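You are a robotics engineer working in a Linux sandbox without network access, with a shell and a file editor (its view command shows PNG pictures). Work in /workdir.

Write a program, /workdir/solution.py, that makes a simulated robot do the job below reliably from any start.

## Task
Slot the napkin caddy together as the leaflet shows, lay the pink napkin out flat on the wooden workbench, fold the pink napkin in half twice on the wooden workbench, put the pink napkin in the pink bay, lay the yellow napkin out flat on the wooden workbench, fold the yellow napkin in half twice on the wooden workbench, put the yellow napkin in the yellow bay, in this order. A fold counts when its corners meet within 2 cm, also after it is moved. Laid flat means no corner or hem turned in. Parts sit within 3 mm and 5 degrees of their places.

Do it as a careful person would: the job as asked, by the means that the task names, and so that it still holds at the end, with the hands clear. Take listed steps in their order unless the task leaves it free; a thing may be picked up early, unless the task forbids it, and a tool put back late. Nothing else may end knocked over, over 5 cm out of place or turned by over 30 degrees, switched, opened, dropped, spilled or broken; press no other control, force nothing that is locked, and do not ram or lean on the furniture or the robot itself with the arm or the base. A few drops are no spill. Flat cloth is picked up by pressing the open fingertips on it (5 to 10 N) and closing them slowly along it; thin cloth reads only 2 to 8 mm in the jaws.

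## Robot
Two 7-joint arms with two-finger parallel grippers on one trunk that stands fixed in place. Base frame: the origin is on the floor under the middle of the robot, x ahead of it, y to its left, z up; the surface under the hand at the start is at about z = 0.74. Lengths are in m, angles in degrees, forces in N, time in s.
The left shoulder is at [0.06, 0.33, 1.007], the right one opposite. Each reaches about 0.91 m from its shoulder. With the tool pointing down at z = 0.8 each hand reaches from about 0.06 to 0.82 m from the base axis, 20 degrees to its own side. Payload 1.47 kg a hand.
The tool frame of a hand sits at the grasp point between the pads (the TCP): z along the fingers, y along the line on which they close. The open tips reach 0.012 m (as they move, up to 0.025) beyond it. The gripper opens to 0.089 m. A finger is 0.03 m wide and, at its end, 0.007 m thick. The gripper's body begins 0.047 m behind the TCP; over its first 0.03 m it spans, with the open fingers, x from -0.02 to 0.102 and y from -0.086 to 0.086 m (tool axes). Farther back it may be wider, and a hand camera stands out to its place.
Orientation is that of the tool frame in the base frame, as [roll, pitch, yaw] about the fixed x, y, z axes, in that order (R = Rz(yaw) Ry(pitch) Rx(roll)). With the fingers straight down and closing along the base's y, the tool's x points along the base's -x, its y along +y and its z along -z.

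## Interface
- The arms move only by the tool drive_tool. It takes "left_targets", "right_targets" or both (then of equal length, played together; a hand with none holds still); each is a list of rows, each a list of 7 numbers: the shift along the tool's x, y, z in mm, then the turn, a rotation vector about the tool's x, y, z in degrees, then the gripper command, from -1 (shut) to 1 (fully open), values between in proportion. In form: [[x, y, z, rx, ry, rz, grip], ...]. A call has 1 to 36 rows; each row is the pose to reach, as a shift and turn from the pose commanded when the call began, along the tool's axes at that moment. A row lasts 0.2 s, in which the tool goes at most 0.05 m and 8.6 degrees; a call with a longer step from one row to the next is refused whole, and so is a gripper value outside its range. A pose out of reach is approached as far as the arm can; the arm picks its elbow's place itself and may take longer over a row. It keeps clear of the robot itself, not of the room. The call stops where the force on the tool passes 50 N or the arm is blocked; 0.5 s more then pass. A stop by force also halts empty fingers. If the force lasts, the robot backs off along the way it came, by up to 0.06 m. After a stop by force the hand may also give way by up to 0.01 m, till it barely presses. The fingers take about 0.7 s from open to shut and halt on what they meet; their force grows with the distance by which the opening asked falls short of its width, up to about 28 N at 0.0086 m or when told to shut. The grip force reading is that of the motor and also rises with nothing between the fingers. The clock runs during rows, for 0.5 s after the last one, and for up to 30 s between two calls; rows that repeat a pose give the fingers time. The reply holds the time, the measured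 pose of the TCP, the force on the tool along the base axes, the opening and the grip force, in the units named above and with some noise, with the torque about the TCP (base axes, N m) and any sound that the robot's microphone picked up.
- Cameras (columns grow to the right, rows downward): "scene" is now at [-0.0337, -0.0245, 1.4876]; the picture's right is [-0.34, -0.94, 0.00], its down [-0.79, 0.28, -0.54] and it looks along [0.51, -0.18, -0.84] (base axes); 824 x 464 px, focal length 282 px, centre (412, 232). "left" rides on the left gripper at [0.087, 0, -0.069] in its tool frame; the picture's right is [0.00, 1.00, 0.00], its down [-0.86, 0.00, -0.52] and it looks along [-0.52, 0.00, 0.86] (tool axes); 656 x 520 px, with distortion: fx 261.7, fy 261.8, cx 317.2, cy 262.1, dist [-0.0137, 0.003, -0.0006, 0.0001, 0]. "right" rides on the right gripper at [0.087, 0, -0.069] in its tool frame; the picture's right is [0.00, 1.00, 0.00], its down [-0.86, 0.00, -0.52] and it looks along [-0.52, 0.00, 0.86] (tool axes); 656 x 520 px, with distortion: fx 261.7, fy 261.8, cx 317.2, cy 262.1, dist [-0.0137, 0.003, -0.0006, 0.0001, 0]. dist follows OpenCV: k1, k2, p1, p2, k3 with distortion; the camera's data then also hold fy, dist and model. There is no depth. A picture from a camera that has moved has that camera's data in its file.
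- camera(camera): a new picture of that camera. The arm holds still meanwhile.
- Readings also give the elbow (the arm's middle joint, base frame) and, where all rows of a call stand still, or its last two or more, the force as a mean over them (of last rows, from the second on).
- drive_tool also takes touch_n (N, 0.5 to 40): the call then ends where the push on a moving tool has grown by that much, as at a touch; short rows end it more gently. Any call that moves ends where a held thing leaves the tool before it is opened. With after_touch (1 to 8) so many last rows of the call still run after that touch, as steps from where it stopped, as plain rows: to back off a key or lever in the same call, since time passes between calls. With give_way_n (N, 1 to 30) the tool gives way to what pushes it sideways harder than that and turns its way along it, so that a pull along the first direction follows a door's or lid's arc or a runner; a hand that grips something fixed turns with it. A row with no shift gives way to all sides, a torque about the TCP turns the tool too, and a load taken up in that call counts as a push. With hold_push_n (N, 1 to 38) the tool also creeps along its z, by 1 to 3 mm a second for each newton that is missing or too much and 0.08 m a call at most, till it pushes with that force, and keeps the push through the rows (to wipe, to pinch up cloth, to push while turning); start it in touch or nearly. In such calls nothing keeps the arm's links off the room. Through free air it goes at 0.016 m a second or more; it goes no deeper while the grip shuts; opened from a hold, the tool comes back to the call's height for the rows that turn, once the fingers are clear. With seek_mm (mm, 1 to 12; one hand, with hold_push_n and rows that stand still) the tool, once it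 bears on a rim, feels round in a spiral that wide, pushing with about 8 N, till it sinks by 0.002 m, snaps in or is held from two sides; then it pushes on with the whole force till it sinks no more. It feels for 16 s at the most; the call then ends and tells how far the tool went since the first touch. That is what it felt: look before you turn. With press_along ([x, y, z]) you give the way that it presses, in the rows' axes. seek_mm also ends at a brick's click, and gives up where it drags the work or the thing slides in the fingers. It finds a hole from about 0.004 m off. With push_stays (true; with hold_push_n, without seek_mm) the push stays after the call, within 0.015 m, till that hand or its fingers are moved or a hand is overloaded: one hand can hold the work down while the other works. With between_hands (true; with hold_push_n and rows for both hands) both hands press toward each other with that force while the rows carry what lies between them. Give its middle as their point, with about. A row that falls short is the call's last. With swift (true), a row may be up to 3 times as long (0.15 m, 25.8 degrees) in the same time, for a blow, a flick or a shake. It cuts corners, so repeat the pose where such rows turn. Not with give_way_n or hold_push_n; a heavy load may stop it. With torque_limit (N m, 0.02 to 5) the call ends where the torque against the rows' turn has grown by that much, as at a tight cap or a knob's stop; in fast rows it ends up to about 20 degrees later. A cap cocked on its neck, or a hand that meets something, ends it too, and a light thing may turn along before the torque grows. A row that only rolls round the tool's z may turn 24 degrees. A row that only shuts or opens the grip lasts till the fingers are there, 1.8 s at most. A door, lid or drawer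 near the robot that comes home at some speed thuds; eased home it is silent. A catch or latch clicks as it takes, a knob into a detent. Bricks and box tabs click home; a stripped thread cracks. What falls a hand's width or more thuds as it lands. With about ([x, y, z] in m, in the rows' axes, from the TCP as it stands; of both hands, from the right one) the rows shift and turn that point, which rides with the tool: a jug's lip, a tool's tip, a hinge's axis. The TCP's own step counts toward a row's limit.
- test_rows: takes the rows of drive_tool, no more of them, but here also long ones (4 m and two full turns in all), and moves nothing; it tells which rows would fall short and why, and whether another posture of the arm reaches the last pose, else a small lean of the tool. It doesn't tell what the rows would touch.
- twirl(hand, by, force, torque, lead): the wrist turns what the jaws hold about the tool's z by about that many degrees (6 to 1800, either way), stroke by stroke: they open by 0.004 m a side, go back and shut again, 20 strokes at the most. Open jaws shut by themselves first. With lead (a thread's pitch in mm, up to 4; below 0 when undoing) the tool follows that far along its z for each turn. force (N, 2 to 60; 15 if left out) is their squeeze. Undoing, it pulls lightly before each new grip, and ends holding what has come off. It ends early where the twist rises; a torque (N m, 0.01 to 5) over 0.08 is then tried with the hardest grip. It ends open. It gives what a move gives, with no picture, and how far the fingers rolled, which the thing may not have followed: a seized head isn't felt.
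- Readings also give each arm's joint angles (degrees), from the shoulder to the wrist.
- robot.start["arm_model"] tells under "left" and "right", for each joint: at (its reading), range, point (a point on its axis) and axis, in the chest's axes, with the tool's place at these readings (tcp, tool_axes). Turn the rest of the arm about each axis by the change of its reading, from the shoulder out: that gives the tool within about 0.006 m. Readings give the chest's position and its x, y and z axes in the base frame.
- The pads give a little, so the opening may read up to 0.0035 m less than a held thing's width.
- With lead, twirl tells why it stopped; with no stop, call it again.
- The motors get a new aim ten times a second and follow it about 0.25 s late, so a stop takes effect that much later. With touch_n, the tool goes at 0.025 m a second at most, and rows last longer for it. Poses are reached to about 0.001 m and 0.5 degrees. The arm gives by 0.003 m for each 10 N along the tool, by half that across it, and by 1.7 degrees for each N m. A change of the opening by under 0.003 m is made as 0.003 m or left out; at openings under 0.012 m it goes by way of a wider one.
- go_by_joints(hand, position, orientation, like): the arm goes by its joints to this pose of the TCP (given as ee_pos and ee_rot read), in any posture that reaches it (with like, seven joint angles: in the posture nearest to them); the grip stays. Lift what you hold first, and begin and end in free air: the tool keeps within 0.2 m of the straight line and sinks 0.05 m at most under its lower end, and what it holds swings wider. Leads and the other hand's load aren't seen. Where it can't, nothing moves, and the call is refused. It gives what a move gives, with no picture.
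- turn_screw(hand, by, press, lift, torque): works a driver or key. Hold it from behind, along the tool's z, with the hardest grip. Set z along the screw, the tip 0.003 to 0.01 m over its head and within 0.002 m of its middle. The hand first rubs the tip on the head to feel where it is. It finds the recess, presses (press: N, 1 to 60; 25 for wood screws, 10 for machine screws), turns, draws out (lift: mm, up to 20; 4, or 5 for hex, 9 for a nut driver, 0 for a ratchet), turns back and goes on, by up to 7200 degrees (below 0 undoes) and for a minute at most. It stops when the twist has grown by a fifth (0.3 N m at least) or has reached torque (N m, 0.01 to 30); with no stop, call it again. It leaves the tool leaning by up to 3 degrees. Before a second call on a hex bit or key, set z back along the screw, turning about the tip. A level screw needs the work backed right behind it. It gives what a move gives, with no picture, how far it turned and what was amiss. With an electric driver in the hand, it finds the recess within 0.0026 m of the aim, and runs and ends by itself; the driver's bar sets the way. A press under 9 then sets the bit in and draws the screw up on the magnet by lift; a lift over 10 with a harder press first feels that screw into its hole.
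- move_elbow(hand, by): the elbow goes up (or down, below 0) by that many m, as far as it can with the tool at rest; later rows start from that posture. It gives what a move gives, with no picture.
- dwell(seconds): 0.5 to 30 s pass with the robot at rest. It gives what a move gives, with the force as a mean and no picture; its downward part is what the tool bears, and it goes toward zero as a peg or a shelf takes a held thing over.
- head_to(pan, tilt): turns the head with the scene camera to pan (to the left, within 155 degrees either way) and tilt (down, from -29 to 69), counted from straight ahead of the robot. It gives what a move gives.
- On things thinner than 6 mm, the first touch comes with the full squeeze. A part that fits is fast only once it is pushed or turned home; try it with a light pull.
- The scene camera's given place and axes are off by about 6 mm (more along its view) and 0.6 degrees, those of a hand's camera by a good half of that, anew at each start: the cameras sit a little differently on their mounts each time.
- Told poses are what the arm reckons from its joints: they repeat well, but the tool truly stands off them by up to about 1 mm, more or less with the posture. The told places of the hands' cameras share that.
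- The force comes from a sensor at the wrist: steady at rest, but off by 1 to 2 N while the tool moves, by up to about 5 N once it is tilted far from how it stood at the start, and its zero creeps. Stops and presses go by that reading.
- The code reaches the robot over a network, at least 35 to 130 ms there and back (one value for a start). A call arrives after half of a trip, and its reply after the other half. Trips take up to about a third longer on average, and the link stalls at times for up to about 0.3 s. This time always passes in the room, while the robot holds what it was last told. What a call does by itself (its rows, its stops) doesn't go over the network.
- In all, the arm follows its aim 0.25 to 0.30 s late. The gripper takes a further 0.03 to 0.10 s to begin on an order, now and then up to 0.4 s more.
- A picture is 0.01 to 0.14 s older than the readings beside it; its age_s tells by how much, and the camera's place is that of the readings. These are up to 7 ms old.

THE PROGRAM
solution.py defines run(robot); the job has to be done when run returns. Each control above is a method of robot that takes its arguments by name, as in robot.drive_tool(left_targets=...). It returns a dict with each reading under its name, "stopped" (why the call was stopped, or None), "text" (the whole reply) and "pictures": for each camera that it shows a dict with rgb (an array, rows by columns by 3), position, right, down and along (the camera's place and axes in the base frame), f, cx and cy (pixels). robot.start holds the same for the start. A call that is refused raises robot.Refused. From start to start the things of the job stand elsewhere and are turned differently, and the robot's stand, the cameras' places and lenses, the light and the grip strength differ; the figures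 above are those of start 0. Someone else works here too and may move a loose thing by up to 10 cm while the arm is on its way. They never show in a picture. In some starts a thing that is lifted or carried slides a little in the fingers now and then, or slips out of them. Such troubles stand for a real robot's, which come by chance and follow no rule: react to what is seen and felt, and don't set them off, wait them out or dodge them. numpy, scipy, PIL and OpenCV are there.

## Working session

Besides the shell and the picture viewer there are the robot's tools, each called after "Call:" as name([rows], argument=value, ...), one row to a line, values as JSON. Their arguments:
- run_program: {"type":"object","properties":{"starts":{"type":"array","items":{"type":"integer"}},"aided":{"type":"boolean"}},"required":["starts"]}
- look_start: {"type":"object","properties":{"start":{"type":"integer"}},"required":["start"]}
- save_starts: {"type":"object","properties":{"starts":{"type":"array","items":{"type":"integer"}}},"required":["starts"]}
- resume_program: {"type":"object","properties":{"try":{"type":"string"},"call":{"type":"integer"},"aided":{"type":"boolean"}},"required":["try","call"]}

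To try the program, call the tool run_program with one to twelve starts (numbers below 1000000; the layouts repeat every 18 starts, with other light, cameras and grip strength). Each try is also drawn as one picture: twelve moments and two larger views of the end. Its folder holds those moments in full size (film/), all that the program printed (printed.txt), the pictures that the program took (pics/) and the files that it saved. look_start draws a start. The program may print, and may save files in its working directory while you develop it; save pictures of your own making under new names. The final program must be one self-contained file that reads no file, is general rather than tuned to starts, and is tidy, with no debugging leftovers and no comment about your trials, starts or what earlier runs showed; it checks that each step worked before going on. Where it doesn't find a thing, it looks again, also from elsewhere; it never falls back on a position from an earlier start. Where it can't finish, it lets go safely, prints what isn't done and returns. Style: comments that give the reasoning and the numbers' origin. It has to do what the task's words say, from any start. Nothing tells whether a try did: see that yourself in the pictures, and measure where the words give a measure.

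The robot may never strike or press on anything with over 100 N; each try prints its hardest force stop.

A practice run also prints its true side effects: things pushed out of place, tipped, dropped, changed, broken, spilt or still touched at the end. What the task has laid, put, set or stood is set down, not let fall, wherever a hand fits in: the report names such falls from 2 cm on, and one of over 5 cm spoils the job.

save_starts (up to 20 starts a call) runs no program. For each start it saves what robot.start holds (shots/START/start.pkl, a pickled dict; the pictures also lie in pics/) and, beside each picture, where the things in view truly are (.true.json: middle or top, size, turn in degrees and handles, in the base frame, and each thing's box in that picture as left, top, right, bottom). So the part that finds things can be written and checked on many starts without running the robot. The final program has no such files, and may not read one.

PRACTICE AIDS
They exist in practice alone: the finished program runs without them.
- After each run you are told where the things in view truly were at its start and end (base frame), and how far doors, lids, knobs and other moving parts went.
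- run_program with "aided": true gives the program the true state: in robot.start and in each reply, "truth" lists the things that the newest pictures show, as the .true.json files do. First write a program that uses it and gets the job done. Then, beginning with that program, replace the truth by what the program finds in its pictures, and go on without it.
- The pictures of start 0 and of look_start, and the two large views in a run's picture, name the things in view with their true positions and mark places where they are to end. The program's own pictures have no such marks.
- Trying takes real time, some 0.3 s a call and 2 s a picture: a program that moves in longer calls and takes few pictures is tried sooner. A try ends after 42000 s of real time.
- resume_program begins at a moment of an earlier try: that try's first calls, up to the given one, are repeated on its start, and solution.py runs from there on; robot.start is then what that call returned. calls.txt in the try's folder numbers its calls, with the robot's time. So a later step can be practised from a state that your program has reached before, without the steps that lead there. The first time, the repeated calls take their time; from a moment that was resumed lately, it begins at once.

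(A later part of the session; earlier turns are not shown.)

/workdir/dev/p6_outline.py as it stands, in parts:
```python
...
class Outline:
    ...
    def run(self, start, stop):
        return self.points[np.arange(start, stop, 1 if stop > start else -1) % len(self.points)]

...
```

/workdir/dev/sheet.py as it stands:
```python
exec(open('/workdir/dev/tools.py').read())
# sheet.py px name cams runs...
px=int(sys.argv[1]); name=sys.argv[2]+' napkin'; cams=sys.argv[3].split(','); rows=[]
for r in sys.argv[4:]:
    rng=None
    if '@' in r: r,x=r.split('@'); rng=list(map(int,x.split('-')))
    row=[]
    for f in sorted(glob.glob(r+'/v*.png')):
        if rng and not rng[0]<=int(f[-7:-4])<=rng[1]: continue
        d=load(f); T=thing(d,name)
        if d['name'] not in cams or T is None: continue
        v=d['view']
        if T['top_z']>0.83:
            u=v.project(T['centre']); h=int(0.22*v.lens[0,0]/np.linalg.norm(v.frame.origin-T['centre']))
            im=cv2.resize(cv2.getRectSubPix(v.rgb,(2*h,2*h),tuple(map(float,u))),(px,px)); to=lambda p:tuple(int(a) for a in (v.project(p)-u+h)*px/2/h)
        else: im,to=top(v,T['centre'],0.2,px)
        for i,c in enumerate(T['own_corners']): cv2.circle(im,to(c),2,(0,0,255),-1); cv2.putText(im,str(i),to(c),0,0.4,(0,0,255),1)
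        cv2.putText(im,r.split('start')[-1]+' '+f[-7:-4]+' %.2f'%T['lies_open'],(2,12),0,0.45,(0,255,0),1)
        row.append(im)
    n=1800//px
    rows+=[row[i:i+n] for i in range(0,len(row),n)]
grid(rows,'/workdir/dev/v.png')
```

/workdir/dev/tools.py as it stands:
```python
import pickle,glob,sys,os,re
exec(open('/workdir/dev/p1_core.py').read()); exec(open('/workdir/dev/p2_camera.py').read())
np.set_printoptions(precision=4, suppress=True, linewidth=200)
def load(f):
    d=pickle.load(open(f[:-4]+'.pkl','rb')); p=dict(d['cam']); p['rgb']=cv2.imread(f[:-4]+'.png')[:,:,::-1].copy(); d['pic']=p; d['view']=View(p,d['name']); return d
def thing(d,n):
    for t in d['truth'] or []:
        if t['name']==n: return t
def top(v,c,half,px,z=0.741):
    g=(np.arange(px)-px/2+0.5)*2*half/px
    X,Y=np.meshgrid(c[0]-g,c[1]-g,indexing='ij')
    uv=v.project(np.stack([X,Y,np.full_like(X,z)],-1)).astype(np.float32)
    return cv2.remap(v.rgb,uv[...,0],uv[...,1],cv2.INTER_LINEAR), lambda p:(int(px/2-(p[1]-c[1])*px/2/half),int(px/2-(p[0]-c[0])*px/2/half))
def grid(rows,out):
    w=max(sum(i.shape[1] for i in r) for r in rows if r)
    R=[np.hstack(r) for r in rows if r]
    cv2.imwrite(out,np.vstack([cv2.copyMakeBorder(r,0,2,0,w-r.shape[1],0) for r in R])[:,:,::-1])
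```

```bash
cd /workdir; for s in 54 55 56 59 62 65 66 68; do echo "== $s"; grep -E 'PAR|SPACE|STATE|RECT|PAIR|ONE|TWO|PINCH|WIDTH' runs/017_start$s/log.txt | cut -c1-170 | sed -e 's/array//g' | head -60; done | head -330
```

```text
== 54
[    0    0.0 c0] PAR {'lays': 7, 'rel': np.float64(0.79), 'arch': np.float64(0.06), 'drop': np.float64(0.012), 'at': np.float64(0.35)}
[  124   79.1 c48] SPACE {'edge': np.float64(0.25), 'end': np.float64(0.5800000000000001), 'y': np.float64(-0.030341245285102736), 'depth': np.float64(0.33000000000000007
[  138   88.8 c54] STATE seen area 0.338 open 0.32 top 0.797 d [93, 143, 143, 125, 113, 215] [[0.406, 0.239, 0.749], [0.371, 0.152, 0.75], [0.509, 0.192, 0.741], [0.485, 
[  138   88.8 c54] RECT [ 94. 196. 163. 194.] [ 9. 11. 40.  3.] 0.338
[  138   88.8 c54] PAIR 0.4939194405073767
[  138   88.8 c54] ONE right [0.3561 0.25  ] 77.97817658367187 [np.float64(12.322404925014723), np.float64(0.30058150868660505)] -129.31149321685064 -50.688506783149364
[  171  102.0 c60] PINCH [0.0021]
[  248  124.6 c71] STATE seen area 0.531 open 0.51 top 0.776 d [161, 105, 133, 96, 218, 66] [[0.421, 0.083, 0.742], [0.364, -0.068, 0.741], [0.446, -0.134, 0.745], [0.396
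[  248  124.6 c71] RECT [145. 173. 270. 208.] [27. 24. 37. 24.] 0.531
[  248  124.6 c71] PAIR 0.297544560938078
[  249  124.6 c71] ONE right [0.391  0.1212] 115.08068955411328 [np.float64(20.22682810884318), np.float64(4.853861445270098)] -148.31351666821342 -31.686483331786576
[  276  138.1 c77] PINCH [0.0028]
[  353  159.3 c87] STATE seen area 0.392 open 0.38 top 0.767 d [165, 88, 153, 102, 226, 72] [[0.414, 0.097, 0.741], [0.359, -0.059, 0.742], [0.413, -0.129, 0.741], [0.356
[  353  159.3 c87] RECT [250. 140. 250.  90.] [23. 30.  9. 28.] 0.392
[  353  159.3 c87] PAIR 1.7683722734064151
[  353  159.3 c87] TWO {'left': (([0.4142, 0.1314]), ([0.4025, 0.9154]), np.float64(156.26595253333204)), 'right': (([ 0.4196, -0.1122]), ([ 0.9744, -
[  382  171.4 c92] PINCH [0.0048, 0.0087]
[  428  177.4 c95] WIDTH 0.2188
[  461  182.3 c97] STATE peek open 0.46 top 0.784 d [229, 49, 255, 95, 278, 208] [[0.485, 0.092, 0.741], [0.393, -0.118, 0.741], [0.379, -0.165, 0.741], [0.39, 0.09, 0.74
[  492  197.6 c106] STATE seen area 0.532 open 0.51 top 0.771 d [220, 47, 255, 81, 267, 210] [[0.471, 0.086, 0.741], [0.393, -0.12, 0.742], [0.379, -0.165, 0.741], [0.39,
[  492  197.6 c106] RECT [265. 138. 262. 122.] [13.  1. 13. 13.] 0.532
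[  492  197.6 c106] PAIR 2.5052830485068327
[  492  197.6 c106] TWO {'left': (([0.389 , 0.0734]), ([-0.9879,  0.1549]), np.float64(261.0873866737961)), 'right': (([ 0.3793, -0.1466]), ([-0.9951,
[  521  209.4 c111] PINCH [0.0023, 0.0021]
[  556  214.3 c114] WIDTH 0.22060000000000002
[  593  219.2 c116] STATE peek open 0.89 top 0.778 d [250, 220, 256, 225, 339, 334] [[0.264, 0.095, 0.741], [0.268, -0.155, 0.741], [0.487, -0.16, 0.764], [0.488, 0.096, 
[  617  233.5 c125] STATE seen area 1.001 open 0.96 top 0.754 d [250, 236, 257, 241, 351, 345] [[0.264, 0.095, 0.741], [0.268, -0.155, 0.741], [0.504, -0.161, 0.752], [0.
[  617  233.5 c125] RECT [252. 244. 255. 247.] [4. 1. 0. 5.] 1.001
[  641  245.5 c130] PINCH [0.0021, 0.0021]
[  673  249.3 c133] STATE peek open 0.46 top 0.765 d [249, 37, 253, 41, 255, 253] [[0.258, 0.094, 0.741], [0.268, -0.155, 0.742], [0.298, -0.157, 0.765], [0.292, 0.096, 0
[  675  249.3 c134] STATE peek open 0.46 top 0.765 d [249, 37, 253, 41, 255, 253] [[0.258, 0.094, 0.741], [0.268, -0.155, 0.742], [0.298, -0.157, 0.765], [0.292, 0.096, 0
[  705  265.5 c145] STATE seen area 0.494 open 0.46 top 0.758 d [250, 14, 254, 30, 251, 253] [[0.257, 0.094, 0.741], [0.269, -0.156, 0.742], [0.272, -0.157, 0.756], [0.28
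[  705  265.5 c145] RECT [253. 114. 261. 123.] [1. 1. 3. 5.] 0.494
[  725  271.5 c149] PINCH [0.0021]
[  749  274.4 c151] STATE peek open 0.31 top 0.77 d [127, 14, 40, 110, 133, 47] [[0.223, -0.04, 0.718], [0.269, -0.156, 0.743], [0.277, -0.156, 0.755], [0.28, -0.119, 0.7
[  768  280.7 c157] STATE seen area 0.324 open 0.31 top 0.767 d [130, 16, 8, 139, 138, 21] [[0.22, -0.038, 0.719], [0.269, -0.157, 0.742], [0.28, -0.158, 0.754], [0.288, 
[  768  280.7 c157] RECT [196. 117. 133. 173.] [ 3.  1.  4. 42.] 0.324
== 55
[    0    0.0 c0] PAR {'lays': 7, 'rel': np.float64(0.79), 'arch': np.float64(0.085), 'drop': np.float64(0.012), 'at': np.float64(0.5)}
[  117   75.8 c48] SPACE {'edge': np.float64(0.24800000000000003), 'end': np.float64(0.51), 'y': np.float64(0.03971186892766221), 'depth': np.float64(0.262), 'far_hem': n
[  131   85.8 c54] STATE seen area 0.368 open 0.35 top 0.781 d [66, 172, 117, 184, 236, 124] [[0.705, 0.324, 0.758], [0.649, 0.292, 0.741], [0.525, 0.172, 0.741], [0.525,
[  155   93.8 c58] PINCH [0.0051]
[  193  104.3 c66] SPACE {'edge': np.float64(0.24800000000000003), 'end': np.float64(0.522), 'y': np.float64(0.03971186892766221), 'depth': np.float64(0.274), 'far_hem': 
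[  198  107.4 c69] STATE seen area 0.254 open 0.25 top 0.791 d [66, 159, 161, 70, 223, 25] [[0.705, 0.323, 0.758], [0.649, 0.292, 0.741], [0.525, 0.192, 0.741], [0.636, 0
[  215  115.0 c73] PINCH [0.0016]
[  248  126.8 c81] SPACE {'edge': np.float64(0.24600000000000002), 'end': np.float64(0.548), 'y': np.float64(0.06971186892766223), 'depth': np.float64(0.30200000000000005
[  263  136.7 c87] STATE seen area 0.398 open 0.37 top 0.791 d [71, 138, 155, 131, 115, 202] [[0.386, 0.217, 0.741], [0.377, 0.146, 0.744], [0.501, 0.208, 0.741], [0.424,
[  263  136.7 c87] RECT [190. 149. 172. 180.] [25. 58. 23. 15.] 0.398
[  263  136.7 c87] PAIR 1.6709348776386959
[  263  136.7 c87] ONE left [0.5202 0.1767] 102.3751639155255 [np.float64(9.306387131668544), np.float64(3.0687767838569755)] 231.11880517390577 -51.11880517390577
[  283  144.1 c91] PINCH [0.0048]
[  345  158.0 c99] STATE seen area 0.422 open 0.41 top 0.781 d [144, 146, 128, 145, 264, 99] [[0.418, 0.197, 0.741], [0.352, 0.068, 0.742], [0.41, -0.067, 0.741], [0.451,
[  345  158.0 c99] RECT [161.  78. 306. 217.] [17. 15. 46.  2.] 0.422
[  345  158.0 c99] PAIR 0.9162689393487302
[  345  158.0 c99] TWO {'left': (([0.352, 0.134]), ([-0.9987, -0.0516]), np.float64(272.9560273240294)), 'right': (([ 0.373 , -0.0717]), ([-0.7789, -0
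[  374  167.5 c104] PINCH [0.0024, 0.0056]
[  421  173.2 c107] WIDTH 0.22039999999999998
[  458  178.2 c109] STATE peek open 0.6 top 0.785 d [105, 221, 165, 253, 319, 200] [[0.361, 0.226, 0.741], [0.429, 0.145, 0.741], [0.482, -0.069, 0.759], [0.323, -0.025, 
[  478  189.9 c118] STATE seen area 0.674 open 0.65 top 0.777 d [105, 219, 176, 254, 320, 199] [[0.362, 0.226, 0.741], [0.429, 0.144, 0.741], [0.495, -0.065, 0.747], [0.3
[  478  189.9 c118] RECT [252. 186. 258. 139.] [1. 2. 1. 3.] 0.674
[  478  189.9 c118] PAIR 2.49775509892879
[  478  189.9 c118] TWO {'left': (([0.3587, 0.2081]), ([-0.986 ,  0.1666]), np.float64(260.41130408615254)), 'right': (([ 0.3236, -0.01  ]), ([-0.9969
[  498  199.3 c123] PINCH [0.0019, 0.0019]
[  529  204.1 c126] WIDTH 0.21989999999999998
[  564  209.2 c128] STATE peek open 0.89 top 0.776 d [222, 253, 218, 241, 340, 321] [[0.483, 0.197, 0.764], [0.262, 0.188, 0.741], [0.267, -0.065, 0.744], [0.482, -0.044,
[  585  221.4 c137] STATE seen area 0.998 open 0.96 top 0.753 d [236, 253, 239, 252, 347, 345] [[0.498, 0.195, 0.752], [0.262, 0.188, 0.741], [0.267, -0.065, 0.744], [0.5
[  585  221.4 c137] RECT [254. 244. 253. 244.] [6. 2. 2. 4.] 0.998
[  615  235.8 c142] PINCH [0.0019, 0.0029]
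[  643  239.6 c145] STATE peek open 0.47 top 0.769 d [32, 253, 33, 244, 251, 249] [[0.288, 0.185, 0.766], [0.267, 0.189, 0.741], [0.262, -0.064, 0.743], [0.291, -0.059, 0
[  645  239.6 c146] STATE peek open 0.47 top 0.769 d [32, 253, 33, 244, 251, 249] [[0.288, 0.185, 0.766], [0.267, 0.189, 0.741], [0.262, -0.064, 0.743], [0.291, -0.059, 0
[  674  254.8 c155] STATE seen area 0.504 open 0.49 top 0.757 d [17, 254, 16, 245, 248, 250] [[0.251, 0.184, 0.741], [0.267, 0.19, 0.741], [0.261, -0.064, 0.745], [0.272,
[  674  254.8 c155] RECT [257. 113. 261. 126.] [4. 0. 1. 4.] 0.504
[  691  260.9 c159] PINCH [0.0048]
[  717  263.9 c161] STATE peek open 0.25 top 0.78 d [30, 43, 19, 48, 50, 38] [[0.259, -0.024, 0.775], [0.277, -0.025, 0.751], [0.262, -0.065, 0.745], [0.279, -0.063, 0.75
[  732  270.1 c167] STATE seen area 0.284 open 0.26 top 0.77 d [24, 28, 18, 28, 26, 15] [[0.253, -0.065, 0.77], [0.276, -0.058, 0.769], [0.262, -0.065, 0.745], [0.277, -0
[  732  270.1 c167] RECT [131. 141. 126. 131.] [1. 1. 5. 7.] 0.284
== 56
[    0    0.0 c0] PAR {'lays': 7, 'rel': np.float64(0.79), 'arch': np.float64(0.06), 'drop': np.float64(0.022), 'at': np.float64(0.35)}
[  126   82.8 c48] SPACE {'edge': np.float64(0.24600000000000002), 'end': np.float64(0.548), 'y': np.float64(0.21944756545732796), 'depth': np.float64(0.30200000000000005
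[  139   92.0 c54] STATE seen area 0.257 open 0.25 top 0.805 d [83, 126, 133, 127, 63, 207] [[0.404, 0.396, 0.748], [0.34, 0.343, 0.742], [0.463, 0.373, 0.741], [0.469, 0
[  139   92.0 c54] RECT [ 88. 192. 123. 169.] [ 7. 11. 18.  4.] 0.257
[  139   92.0 c54] PAIR 0
[  139   92.0 c54] ONE left [0.4683 0.5039] 92.67389190653012 [np.float64(0.22756533070594287), np.float64(2.901457237236059)] 175.435488716029 4.564511283971001
[  158   99.5 c58] PINCH [0.002]
[  217  114.9 c66] STATE seen area 0.446 open 0.43 top 0.769 d [114, 48, 225, 227, 112, 271] [[0.305, 0.153, 0.744], [0.401, 0.09, 0.741], [0.416, 0.136, 0.745], [0.397, 
[  217  114.9 c66] RECT [262. 137. 195. 163.] [ 0. 26. 41. 32.] 0.446
[  217  114.9 c66] PAIR 1.6503080452064924
[  217  114.9 c66] TWO {'left': (([0.4   , 0.3642]), ([-0.0583,  0.9983]), np.float64(183.34271108153143)), 'right': (([0.3079, 0.158 ]), ([-0.9448,  
[  241  124.8 c71] PINCH [0.002, 0.006]
[  288  132.1 c74] WIDTH 0.2314
[  323  137.3 c76] STATE peek open 0.87 top 0.784 d [221, 253, 219, 229, 346, 304] [[0.48, 0.099, 0.778], [0.262, 0.12, 0.745], [0.271, 0.373, 0.741], [0.484, 0.328, 0.76
[  347  151.4 c85] STATE seen area 1.023 open 0.97 top 0.755 d [250, 253, 235, 234, 362, 324] [[0.512, 0.099, 0.747], [0.262, 0.12, 0.744], [0.274, 0.373, 0.741], [0.506,
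[  347  151.4 c85] RECT [254. 252. 254. 251.] [ 2.  1. 17.  2.] 1.023
[  347  151.4 c85] PAIR 2.493306892649662
[  347  151.4 c85] TWO {'left': (([0.2726, 0.3568]), ([-0.9981,  0.0609]), np.float64(266.51105942898806)), 'right': (([0.2604, 0.1357]), ([-0.9982,  
[  376  165.5 c90] PINCH [0.002, 0.0015]
[  411  182.4 c100] STATE seen area 0.966 open 0.91 top 0.755 d [235, 238, 212, 232, 344, 303] [[0.508, 0.099, 0.747], [0.275, 0.131, 0.741], [0.294, 0.369, 0.741], [0.50
[  411  182.4 c100] RECT [257. 243. 254. 233.] [12.  0. 17.  8.] 0.966
[  411  182.4 c100] PAIR 2.2204579857847553
[  411  182.4 c100] TWO {'left': (([0.2912, 0.3552]), ([-0.9897,  0.1435]), np.float64(261.74969001212696)), 'right': (([0.2695, 0.1382]), ([-0.9938, 
[  437  195.7 c105] PINCH [0.002, 0.008]
[  468  200.6 c108] WIDTH 0.21630000000000002
[  504  206.0 c110] STATE peek open 0.89 top 0.777 d [231, 239, 224, 247, 342, 322] [[0.255, 0.084, 0.745], [0.485, 0.101, 0.759], [0.482, 0.34, 0.765], [0.259, 0.331, 0.
[  529  222.1 c119] STATE seen area 1.014 open 0.96 top 0.753 d [242, 243, 240, 247, 353, 334] [[0.255, 0.084, 0.745], [0.497, 0.096, 0.749], [0.499, 0.339, 0.753], [0.25
[  529  222.1 c119] RECT [254. 254. 249. 251.] [ 3. 11.  6.  9.] 1.014
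[  530  222.1 c119] PAIR 2.1998177910918737
[  530  222.1 c119] TWO {'left': (([0.2578, 0.3174]), ([-0.964 ,  0.2659]), np.float64(74.57676656048943)), 'right': (([0.2548, 0.1007]), ([-0.9988,  
[  558  237.0 c124] PINCH [0.002, 0.002]
[  590  241.9 c127] WIDTH 0.21519999999999997
[  624  247.0 c129] STATE peek open 0.83 top 0.783 d [216, 248, 193, 244, 344, 293] [[0.484, 0.096, 0.766], [0.273, 0.137, 0.742], [0.297, 0.384, 0.741], [0.484, 0.34, 0.
[  652  263.8 c138] STATE seen area 0.928 open 0.88 top 0.757 d [228, 248, 192, 229, 351, 279] [[0.498, 0.096, 0.752], [0.273, 0.137, 0.742], [0.297, 0.384, 0.741], [0.48
[  652  263.8 c138] RECT [252. 254. 261. 204.] [11. 10.  9.  2.] 0.928
[  652  263.8 c138] PAIR 2.025518074634787
[  652  263.8 c138] TWO {'left': (([0.2943, 0.3702]), ([-0.9843,  0.1765]), np.float64(259.83203010583304)), 'right': (([0.2648, 0.158 ]), ([-0.9996, 
[  676  277.1 c143] PINCH [0.002, 0.002]
[  701  281.0 c145] WIDTH 0.20959999999999998
[  737  286.1 c147] STATE peek open 0.88 top 0.782 d [227, 236, 223, 249, 342, 319] [[0.26, 0.08, 0.742], [0.483, 0.102, 0.782], [0.484, 0.338, 0.766], [0.262, 0.329, 0.7
[  763  302.2 c156] STATE seen area 1.027 open 0.97 top 0.753 d [249, 247, 239, 249, 353, 343] [[0.26, 0.08, 0.742], [0.509, 0.091, 0.745], [0.501, 0.338, 0.753], [0.262,
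[  763  302.2 c156] RECT [255. 255. 255. 251.] [ 2. 11.  7.  8.] 1.027
[  763  302.2 c156] PAIR 2.045080341414758
[  763  302.2 c156] TWO {'left': (([0.2626, 0.3165]), ([-0.9897,  0.143 ]), np.float64(261.77911378483907)), 'right': (([0.259 , 0.0976]), ([-1., -0.]
[  789  315.8 c161] PINCH [0.002, 0.0027]
[  823  320.6 c164] WIDTH 0.21889999999999998
[  859  325.7 c166] STATE peek open 0.86 top 0.784 d [223, 250, 198, 242, 343, 303] [[0.484, 0.094, 0.766], [0.264, 0.121, 0.741], [0.282, 0.371, 0.741], [0.477, 0.336, 0
== 59
[    0    0.0 c0] PAR {'lays': 7, 'rel': np.float64(0.79), 'arch': np.float64(0.085), 'drop': np.float64(0.012), 'at': np.float64(0.35)}
[  123   74.7 c48] SPACE {'edge': np.float64(0.25), 'end': np.float64(0.5660000000000001), 'y': np.float64(0.20977149725100624), 'depth': np.float64(0.31600000000000006),
[  138   84.0 c54] STATE seen area 0.318 open 0.3 top 0.798 d [77, 97, 173, 128, 90, 205] [[0.366, 0.32, 0.741], [0.319, 0.258, 0.742], [0.416, 0.245, 0.741], [0.452, 0.4
[  138   84.0 c54] RECT [195.  99. 178. 146.] [10. 30. 38.  7.] 0.318
[  138   84.0 c54] PAIR 0
[  138   84.0 c54] ONE left [0.4522 0.4132] 92.57763335225114 [np.float64(0.7699856198709654), np.float64(1.8076477323801328)] 173.48116894374542 6.518831056254584
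[  155   91.2 c58] PINCH [0.0019]
[  218  107.1 c66] STATE seen area 0.588 open 0.56 top 0.768 d [160, 82, 226, 239, 116, 308] [[0.273, 0.163, 0.741], [0.393, 0.056, 0.741], [0.387, 0.138, 0.742], [0.404,
[  218  107.1 c66] RECT [301. 167.  83. 334.] [ 1.  3.  0. 81.] 0.588
[  218  107.1 c66] PAIR 1.353472752773491
[  218  107.1 c66] TWO {'left': (([0.4113, 0.3577]), ([0.3382, 0.9411]), np.float64(160.2308859490995)), 'right': (([0.2808, 0.1773]), ([-0.8824,  0.4
[  243  117.1 c71] PINCH [0.0019, 0.0]
[  273  129.8 c81] STATE seen area 0.553 open 0.53 top 0.771 d [159, 82, 204, 212, 115, 286] [[0.275, 0.161, 0.741], [0.395, 0.056, 0.741], [0.388, 0.138, 0.742], [0.386,
[  273  129.8 c81] RECT [252. 184. 104. 275.] [19.  3.  0. 57.] 0.553
[  273  129.8 c81] PAIR 1.1665303956230504
[  273  129.8 c81] TWO {'left': (([0.4143, 0.3332]), ([0.2417, 0.9703]), np.float64(166.01146430999924)), 'right': (([0.2828, 0.1749]), ([-0.8702,  0.
[  300  139.5 c86] PINCH [0.0043, 0.0027]
[  363  147.3 c89] WIDTH 0.2244
[  403  153.2 c91] STATE peek open 0.82 top 0.784 d [221, 254, 194, 216, 347, 272] [[0.485, 0.081, 0.765], [0.269, 0.123, 0.741], [0.301, 0.375, 0.741], [0.477, 0.297, 0.
[  423  165.1 c100] STATE seen area 0.897 open 0.86 top 0.764 d [233, 254, 176, 231, 352, 273] [[0.499, 0.083, 0.751], [0.269, 0.123, 0.741], [0.301, 0.375, 0.741], [0.46
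[  423  165.1 c100] RECT [254. 243. 259. 193.] [4. 1. 1. 2.] 0.897
[  423  165.1 c100] PAIR 2.510726658566775
[  423  165.1 c100] TWO {'left': (([0.2988, 0.3562]), ([-0.9944,  0.1057]), np.float64(263.9350267898395)), 'right': (([0.2705, 0.1396]), ([-0.99  ,  
[  451  178.1 c105] PINCH [0.0019, 0.0019]
[  478  182.5 c108] WIDTH 0.21409999999999998
[  517  188.4 c110] STATE peek open 0.86 top 0.775 d [218, 242, 220, 247, 338, 318] [[0.268, 0.075, 0.741], [0.485, 0.091, 0.764], [0.486, 0.333, 0.764], [0.267, 0.322, 0
[  542  203.7 c119] STATE seen area 1.005 open 0.94 top 0.754 d [239, 243, 236, 247, 349, 333] [[0.268, 0.075, 0.741], [0.507, 0.09, 0.749], [0.503, 0.333, 0.753], [0.267
[  542  203.7 c119] RECT [253. 251. 254. 244.] [ 4.  7.  3. 10.] 1.005
[  569  215.9 c124] PINCH [0.0019, 0.0019]
[  597  219.7 c127] STATE peek open 0.47 top 0.771 d [42, 237, 37, 245, 258, 228] [[0.263, 0.074, 0.741], [0.29, 0.093, 0.768], [0.294, 0.33, 0.765], [0.267, 0.319, 0.741
[  599  219.7 c128] STATE peek open 0.47 top 0.771 d [42, 237, 37, 245, 258, 228] [[0.263, 0.074, 0.741], [0.29, 0.093, 0.768], [0.294, 0.33, 0.765], [0.267, 0.319, 0.741
[  627  234.3 c137] STATE seen area 0.476 open 0.47 top 0.764 d [58, 241, 36, 246, 258, 235] [[0.263, 0.074, 0.741], [0.319, 0.09, 0.748], [0.293, 0.33, 0.764], [0.267, 0
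[  627  234.3 c137] RECT [258. 115. 258. 113.] [3. 1. 3. 4.] 0.476
[  645  240.8 c141] PINCH [0.0041]
[  670  244.5 c144] STATE peek open 0.3 top 0.77 d [57, 41, 137, 162, 47, 166] [[0.263, 0.074, 0.741], [0.318, 0.086, 0.75], [0.286, 0.105, 0.768], [0.243, 0.235, 0.754]]
[  687  250.9 c150] STATE seen area 0.329 open 0.32 top 0.768 d [57, 24, 166, 175, 38, 177] [[0.263, 0.074, 0.741], [0.318, 0.086, 0.75], [0.295, 0.089, 0.757], [0.245, 0
[  687  250.9 c150] RECT [212. 112. 134. 149.] [ 0.  2.  0. 20.] 0.329
== 62
[    0    0.0 c0] PAR {'lays': 7, 'rel': np.float64(0.778), 'arch': np.float64(0.085), 'drop': np.float64(0.012), 'at': np.float64(0.5)}
[  119   71.8 c48] SPACE {'edge': np.float64(0.3340000000000001), 'end': np.float64(0.338), 'y': np.float64(0.3339989713777437), 'depth': np.float64(0.003999999999999948)
== 65
[    0    0.0 c0] PAR {'lays': 7, 'rel': np.float64(0.778), 'arch': np.float64(0.06), 'drop': np.float64(0.012), 'at': np.float64(0.35)}
[  109   71.6 c48] SPACE {'edge': np.float64(0.20000000000000004), 'end': np.float64(0.38), 'y': np.float64(0.07443732182362012), 'depth': np.float64(0.17999999999999997)
[  123   81.4 c54] STATE seen area 0.302 open 0.3 top 0.787 d [69, 197, 188, 84, 265, 41] [[0.556, 0.327, 0.752], [0.521, 0.268, 0.741], [0.389, 0.121, 0.741], [0.485, 0.
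[  145   89.4 c58] PINCH [0.0015]
[  165   98.6 c65] SPACE {'edge': np.float64(0.20000000000000004), 'end': np.float64(0.386), 'y': np.float64(0.07443732182362012), 'depth': np.float64(0.18599999999999997
[  169  101.3 c68] STATE seen area 0.318 open 0.32 top 0.786 d [68, 196, 181, 101, 264, 57] [[0.556, 0.326, 0.752], [0.521, 0.268, 0.741], [0.404, 0.11, 0.741], [0.466, 0
[  187  109.2 c72] PINCH [0.0047]
[  217  121.0 c79] SPACE {'edge': np.float64(0.20000000000000004), 'end': np.float64(0.492), 'y': np.float64(0.07443732182362012), 'depth': np.float64(0.2919999999999999)
[  232  130.9 c85] STATE seen area 0.220 open 0.21 top 0.804 d [80, 75, 107, 70, 56, 149] [[0.307, 0.266, 0.751], [0.271, 0.194, 0.745], [0.341, 0.222, 0.741], [0.336, 0.
[  232  130.9 c85] RECT [ 99. 112. 112. 150.] [ 9.  6. 15. 13.] 0.22
[  233  130.9 c85] PAIR 0
[  233  130.9 c85] ONE left [0.2706 0.1965] 91.55706936945055 [np.float64(0.09090438887878349), np.float64(1.6479737583293215)] 179.13056092639596 0.8694390736040418
[  258  136.9 c88] PINCH [0.0012]
[  284  146.2 c95] STATE seen area 0.256 open 0.24 top 0.786 d [95, 86, 128, 56, 84, 150] [[0.313, 0.295, 0.751], [0.257, 0.218, 0.744], [0.343, 0.216, 0.748], [0.339, 0.
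[  284  146.2 c95] RECT [105. 120. 149. 131.] [13.  6.  4.  7.] 0.256
[  284  146.2 c95] PAIR 0
[  284  146.2 c95] ONE left [0.343  0.2196] 75.64226973952123 [np.float64(8.114019282854969), np.float64(6.24371097762382)] 203.06484584738442 -23.064845847384447
[  305  153.6 c99] PINCH [0.0015]
[  325  160.9 c105] STATE seen area 0.261 open 0.24 top 0.782 d [94, 85, 115, 54, 76, 147] [[0.312, 0.299, 0.752], [0.26, 0.22, 0.744], [0.345, 0.231, 0.743], [0.337, 0.3
[  325  160.9 c105] RECT [108. 116. 154. 143.] [18.  3. 21.  4.] 0.261
[  325  160.9 c105] PAIR 0
[  325  160.9 c105] ONE left [0.2612 0.2228] 95.2890395936717 [np.float64(4.170493393937392), np.float64(1.1185461997343111)] 169.5259735971015 10.47402640289846
[  347  168.5 c109] PINCH [0.0]
[  368  176.9 c116] STATE seen area 0.241 open 0.25 top 0.781 d [96, 90, 120, 46, 84, 141] [[0.319, 0.325, 0.747], [0.259, 0.25, 0.743], [0.349, 0.246, 0.744], [0.34, 0.3
[  368  176.9 c116] RECT [100. 133. 130. 127.] [13. 10.  0. 10.] 0.241
[  368  176.9 c116] PAIR 0
[  368  176.9 c116] ONE left [0.3471 0.248 ] 90.38633917650934 [np.float64(2.685306990294805), np.float64(3.0716461668041433)] 210.12152342145052 -30.12152342145052
[  386  183.8 c120] PINCH [0.0019]
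[  439  198.6 c128] STATE seen area 0.641 open 0.61 top 0.775 d [179, 239, 147, 165, 312, 150] [[0.41, 0.222, 0.741], [0.25, 0.14, 0.741], [0.339, -0.082, 0.741], [0.378,
[  439  198.6 c128] RECT [283. 268. 114. 209.] [35.  5. 26.  6.] 0.641
[  439  198.6 c128] PAIR 1.2171748752487332
[  439  198.6 c128] TWO {'left': (([0.4159, 0.2187]), ([0.7688, 0.6395]), np.float64(309.75143895708044)), 'right': (([ 0.3591, -0.0786]), ([ 0.3303, 
[  463  209.6 c133] PINCH [0.0031, 0.0081]
[  511  217.3 c136] WIDTH 0.3264
[  546  222.5 c138] STATE peek open 0.35 top 0.771 d [216, 215, 206, 213, 335, 10] [[0.439, 0.244, 0.754], [0.304, 0.075, 0.743], [0.441, -0.091, 0.751], [0.314, 0.071, 0
[  571  234.8 c147] STATE seen area 0.493 open 0.48 top 0.762 d [220, 228, 218, 215, 323, 11] [[0.434, 0.261, 0.741], [0.303, 0.084, 0.743], [0.481, -0.059, 0.741], [0.31
[  571  234.8 c147] RECT [ 28. 340. 376. 179.] [50. 35.  6. 31.] 0.493
[  571  234.8 c147] PAIR 1.8266925885522463
[  571  234.8 c147] TWO {'left': (([0.3178, 0.0763]), ([-0.5214, -0.8533]), np.float64(148.5756355075556)), 'right': (([ 0.4685, -0.0423]), ([-0.7824,
[  600  246.6 c151] PINCH [0.0025, 0.0031]
[  639  252.2 c154] WIDTH 0.19979999999999998
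[  677  257.3 c156] STATE peek open 0.62 top 0.773 d [219, 243, 172, 170, 300, 258] [[0.219, 0.155, 0.751], [0.436, 0.19, 0.756], [0.436, -0.053, 0.753], [0.27, -0.007, 0
[  704  273.2 c165] STATE seen area 0.687 open 0.65 top 0.766 d [227, 238, 165, 169, 292, 263] [[0.219, 0.155, 0.751], [0.444, 0.191, 0.753], [0.43, -0.047, 0.744], [0.27
[  704  273.2 c165] RECT [226. 187. 248. 241.] [39.  5.  1.  8.] 0.687
[  704  273.2 c165] PAIR 1.706210712776886
[  704  273.2 c165] TWO {'left': (([0.2182, 0.1396]), ([-0.9722, -0.234 ]), np.float64(283.5311508016062)), 'right': (([ 0.2616, -0.0044]), ([-0.9451,
[  733  286.0 c170] PINCH [0.0028, 0.0043]
[  773  291.0 c173] WIDTH 0.1478
[  810  296.2 c175] STATE peek open 0.86 top 0.764 d [223, 249, 195, 177, 335, 247] [[0.438, 0.165, 0.754], [0.215, 0.173, 0.741], [0.205, -0.076, 0.741], [0.387, -0.005,
== 66
[    0    0.0 c0] PAR {'lays': 7, 'rel': np.float64(0.79), 'arch': np.float64(0.06), 'drop': np.float64(0.012), 'at': np.float64(0.35)}
[  122   81.3 c48] SPACE {'edge': np.float64(0.20000000000000004), 'end': np.float64(0.47400000000000003), 'y': np.float64(-0.04553243776726407), 'depth': np.float64(0.27
[  139   91.3 c54] STATE seen area 0.225 open 0.22 top 0.792 d [65, 182, 160, 93, 246, 45] [[0.608, 0.228, 0.753], [0.58, 0.17, 0.741], [0.482, 0.016, 0.741], [0.56, 0.15
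[  156   98.8 c58] PINCH [0.0]
[  176  107.3 c65] SPACE {'edge': np.float64(0.19800000000000004), 'end': np.float64(0.48600000000000004), 'y': np.float64(-0.04553243776726407), 'depth': np.float64(0.28
[  191  117.6 c71] STATE seen area 0.329 open 0.31 top 0.792 d [61, 86, 187, 157, 67, 219] [[0.348, 0.072, 0.741], [0.3, 0.033, 0.742], [0.385, 0.015, 0.741], [0.453, 0.1
[  191  117.6 c71] RECT [216. 159. 151. 103.] [27.  4. 18. 29.] 0.329
[  191  117.6 c71] PAIR 1.3771278200935502
[  191  117.6 c71] ONE right [0.453  0.1885] 91.03871028750983 [np.float64(3.804075038657345), np.float64(2.7653647511475015)] -200.7152801050976 20.715280105097577
[  217  131.8 c77] PINCH [0.002]
[  299  155.9 c87] STATE seen area 0.746 open 0.71 top 0.764 d [116, 186, 247, 231, 227, 306] [[0.272, -0.109, 0.741], [0.353, -0.193, 0.741], [0.497, -0.075, 0.741], [0.
[  299  155.9 c87] RECT [186. 210. 246. 257.] [ 5. 14. 26. 36.] 0.746
[  300  155.9 c87] PAIR 1.6981736915907137
[  300  155.9 c87] TWO {'left': (([0.3513, 0.1064]), ([0.447 , 0.8946]), np.float64(153.45169977712214)), 'right': (([ 0.4895, -0.0582]), ([0.9039, 0.
[  325  167.7 c92] PINCH [0.002, 0.0]
[  352  182.2 c102] STATE seen area 0.713 open 0.68 top 0.763 d [114, 181, 244, 229, 223, 303] [[0.262, -0.111, 0.741], [0.34, -0.195, 0.741], [0.484, -0.084, 0.741], [0.
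[  352  182.2 c102] RECT [254. 154. 205. 261.] [11.  1. 19. 31.] 0.713
[  352  182.2 c102] PAIR 2.4794824349702473
[  352  182.2 c102] TWO {'left': (([0.3432, 0.0945]), ([0.8567, 0.5158]), np.float64(301.0528025940308)), 'right': (([ 0.4762, -0.0669]), ([0.9042, 0.
[  378  194.9 c107] PINCH [0.0016, 0.0]
[  407  210.0 c117] STATE seen area 0.703 open 0.67 top 0.762 d [106, 181, 250, 229, 221, 300] [[0.251, -0.115, 0.741], [0.321, -0.195, 0.741], [0.471, -0.093, 0.741], [0
[  407  210.0 c117] RECT [155. 203. 260. 254.] [ 1. 19. 24. 18.] 0.703
[  407  210.0 c117] PAIR 2.5445681957090276
[  407  210.0 c117] TWO {'left': (([0.3317, 0.0952]), ([0.7327, 0.6805]), np.float64(132.88615256290666)), 'right': (([ 0.4633, -0.0751]), ([0.9258, 0
[  432  221.8 c122] PINCH [0.002, 0.0]
[  463  237.8 c132] STATE seen area 0.680 open 0.65 top 0.764 d [104, 176, 241, 216, 216, 286] [[0.242, -0.118, 0.741], [0.311, -0.197, 0.741], [0.458, -0.099, 0.741], [0
[  463  237.8 c132] RECT [245. 155. 207. 262.] [ 3. 12. 32. 31.] 0.68
[  463  237.8 c132] PAIR 1.9355685712278474
[  463  237.8 c132] TWO {'left': (([0.318, 0.082]), ([0.7091, 0.7051]), np.float64(134.83849857483216)), 'right': (([ 0.4509, -0.0803]), ([0.9319, 0.3
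[  487  249.8 c137] PINCH [0.0047, 0.0]
[  519  265.5 c147] STATE seen area 0.679 open 0.65 top 0.764 d [107, 169, 239, 217, 214, 284] [[0.233, -0.123, 0.741], [0.308, -0.2, 0.741], [0.447, -0.103, 0.741], [0.2
[  519  265.5 c147] RECT [251. 159. 201. 265.] [ 3. 13. 31. 39.] 0.679
[  520  265.5 c147] PAIR 1.8494749300913247
[  520  265.5 c147] TWO {'left': (([0.3098, 0.0756]), ([0.7516, 0.6597]), np.float64(131.275077210738)), 'right': (([ 0.4408, -0.0852]), ([0.9395, 0.3
[  545  277.4 c152] PINCH [0.0023, 0.0]
[  575  292.1 c161] STATE seen area 0.669 open 0.63 top 0.766 d [108, 162, 237, 211, 211, 278] [[0.223, -0.127, 0.741], [0.302, -0.201, 0.741], [0.433, -0.105, 0.741], [0
[  575  292.1 c161] RECT [238. 189. 193. 249.] [ 7. 35. 33. 29.] 0.669
[  575  292.1 c161] PAIR 1.8574448851541092
[  575  292.1 c161] TWO {'left': (([0.2915, 0.0675]), ([0.7695, 0.6386]), np.float64(129.6908581824343)), 'right': (([ 0.4263, -0.0878]), ([0.9293, 0.
[  598  304.0 c166] PINCH [0.0035, 0.0]
== 68
[    0    0.0 c0] PAR {'lays': 7, 'rel': np.float64(0.79), 'arch': np.float64(0.06), 'drop': np.float64(0.012), 'at': np.float64(0.5)}
[  121   78.8 c48] SPACE {'edge': np.float64(0.29800000000000004), 'end': np.float64(0.6080000000000001), 'y': np.float64(0.1197525123073086), 'depth': np.float64(0.31000
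[  135   88.6 c54] STATE seen area 0.383 open 0.36 top 0.807 d [84, 106, 180, 146, 76, 230] [[0.44, 0.317, 0.744], [0.382, 0.256, 0.751], [0.488, 0.257, 0.741], [0.531, 0
[  135   88.6 c54] RECT [160. 226. 164. 181.] [71. 35. 14.  3.] 0.383
[  135   88.6 c54] PAIR 0
[  135   88.6 c54] ONE left [0.3805 0.2568] 81.69498556529717 [np.float64(13.828253090603837), np.float64(5.523238655901011)] 143.32425412674758 36.675745873252424
[  162   95.7 c57] PINCH [0.0017]
[  228  111.1 c66] STATE seen area 0.642 open 0.6 top 0.778 d [172, 144, 194, 170, 56, 337] [[0.5, 0.122, 0.741], [0.449, -0.043, 0.741], [0.448, 0.101, 0.741], [0.487, 0
[  228  111.1 c66] RECT [294. 164. 308. 146.] [39. 39. 30. 47.] 0.642
[  228  111.1 c66] PAIR 1.526857602617884
[  228  111.1 c66] TWO {'left': (([0.4739, 0.2818]), ([-0.604,  0.797]), np.float64(37.15759087670881)), 'right': (([0.366 , 0.0878]), ([-0.9214,  0.3
[  260  127.0 c71] PINCH [0.002, 0.0037]
[  316  133.5 c74] WIDTH 0.23629999999999998
[  357  138.6 c76] STATE peek open 0.67 top 0.777 d [250, 96, 242, 199, 212, 331] [[0.347, 0.19, 0.742], [0.41, -0.052, 0.741], [0.474, 0.02, 0.746], [0.535, 0.254, 0.765
[  384  154.8 c85] STATE seen area 0.768 open 0.74 top 0.758 d [249, 97, 238, 198, 215, 325] [[0.348, 0.19, 0.742], [0.409, -0.052, 0.741], [0.477, 0.017, 0.746], [0.538,
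[  384  154.8 c85] RECT [252. 166. 255. 215.] [6. 9. 1. 2.] 0.768
[  384  154.8 c85] PAIR 2.5445450261595175
[  384  154.8 c85] TWO {'left': (([0.3546, 0.1753]), ([-0.959 , -0.2835]), np.float64(286.4713382012253)), 'right': (([ 0.4068, -0.0356]), ([-0.9728, 
[  406  165.1 c90] PINCH [0.0024, 0.0024]
[  438  170.0 c93] WIDTH 0.2193
[  471  175.2 c95] STATE peek open 0.89 top 0.778 d [254, 222, 256, 223, 341, 336] [[0.537, 0.246, 0.767], [0.535, -0.008, 0.764], [0.314, -0.011, 0.743], [0.315, 0.245, 
[  491  187.2 c104] STATE seen area 0.996 open 0.96 top 0.753 d [254, 241, 256, 234, 348, 348] [[0.549, 0.246, 0.752], [0.555, -0.008, 0.753], [0.314, -0.011, 0.743], [0.
[  491  187.2 c104] RECT [252. 244. 254. 246.] [1. 1. 1. 4.] 0.996
[  518  200.0 c109] PINCH [0.002, 0.002]
[  549  203.9 c112] STATE peek open 0.47 top 0.766 d [250, 40, 256, 34, 253, 257] [[0.341, 0.243, 0.765], [0.345, -0.007, 0.765], [0.311, -0.008, 0.743], [0.317, 0.248, 0
[  551  203.9 c113] STATE peek open 0.47 top 0.766 d [250, 40, 256, 34, 253, 257] [[0.341, 0.243, 0.765], [0.345, -0.007, 0.765], [0.311, -0.008, 0.743], [0.317, 0.248, 0
[  581  219.7 c122] STATE seen area 0.484 open 0.47 top 0.759 d [245, 11, 256, 21, 249, 252] [[0.325, 0.241, 0.759], [0.321, -0.004, 0.748], [0.311, -0.008, 0.743], [0.31
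[  581  219.7 c122] RECT [258. 117. 256. 115.] [3. 2. 0. 4.] 0.484
[  600  226.4 c126] PINCH [0.0037]
[  624  229.5 c128] STATE peek open 0.25 top 0.771 d [45, 18, 66, 24, 48, 58] [[0.321, 0.023, 0.771], [0.33, -0.015, 0.747], [0.312, -0.016, 0.743], [0.34, 0.038, 0.77]] 
[  643  237.8 c134] STATE seen area 0.253 open 0.25 top 0.775 d [26, 18, 45, 19, 32, 41] [[0.327, -0.007, 0.77], [0.33, -0.016, 0.745], [0.312, -0.016, 0.743], [0.327, 0.
[  643  237.8 c134] RECT [130. 117. 128. 124.] [4. 1. 3. 3.] 0.253
```

```bash
cd /workdir; for s in 54 55 59 68; do ls runs/017_start$s/v*.png | tail -7 | tr '\n' ' '; echo; done; python3 - <<'E'
import glob,subprocess
args=[]
for s in (54,55,59,68):
    f=sorted(glob.glob(f'runs/017_start{s}/v*.png')); n=int(f[-1][-7:-4]); args.append(f'runs/017_start{s}@{n-5}-{n}')
subprocess.run(['python3','dev/sheet.py','300','pink','left,right']+args)
E
```

```text
runs/017_start54/v021.png runs/017_start54/v022.png runs/017_start54/v023.png runs/017_start54/v024.png runs/017_start54/v025.png runs/017_start54/v026.png runs/017_start54/v027.png 
runs/017_start55/v024.png runs/017_start55/v025.png runs/017_start55/v026.png runs/017_start55/v027.png runs/017_start55/v028.png runs/017_start55/v029.png runs/017_start55/v030.png 
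runs/017_start59/v020.png runs/017_start59/v021.png runs/017_start59/v022.png runs/017_start59/v023.png runs/017_start59/v024.png runs/017_start59/v025.png runs/017_start59/v026.png 
runs/017_start68/v019.png runs/017_start68/v020.png runs/017_start68/v021.png runs/017_start68/v022.png runs/017_start68/v023.png runs/017_start68/v024.png runs/017_start68/v025.png 
```

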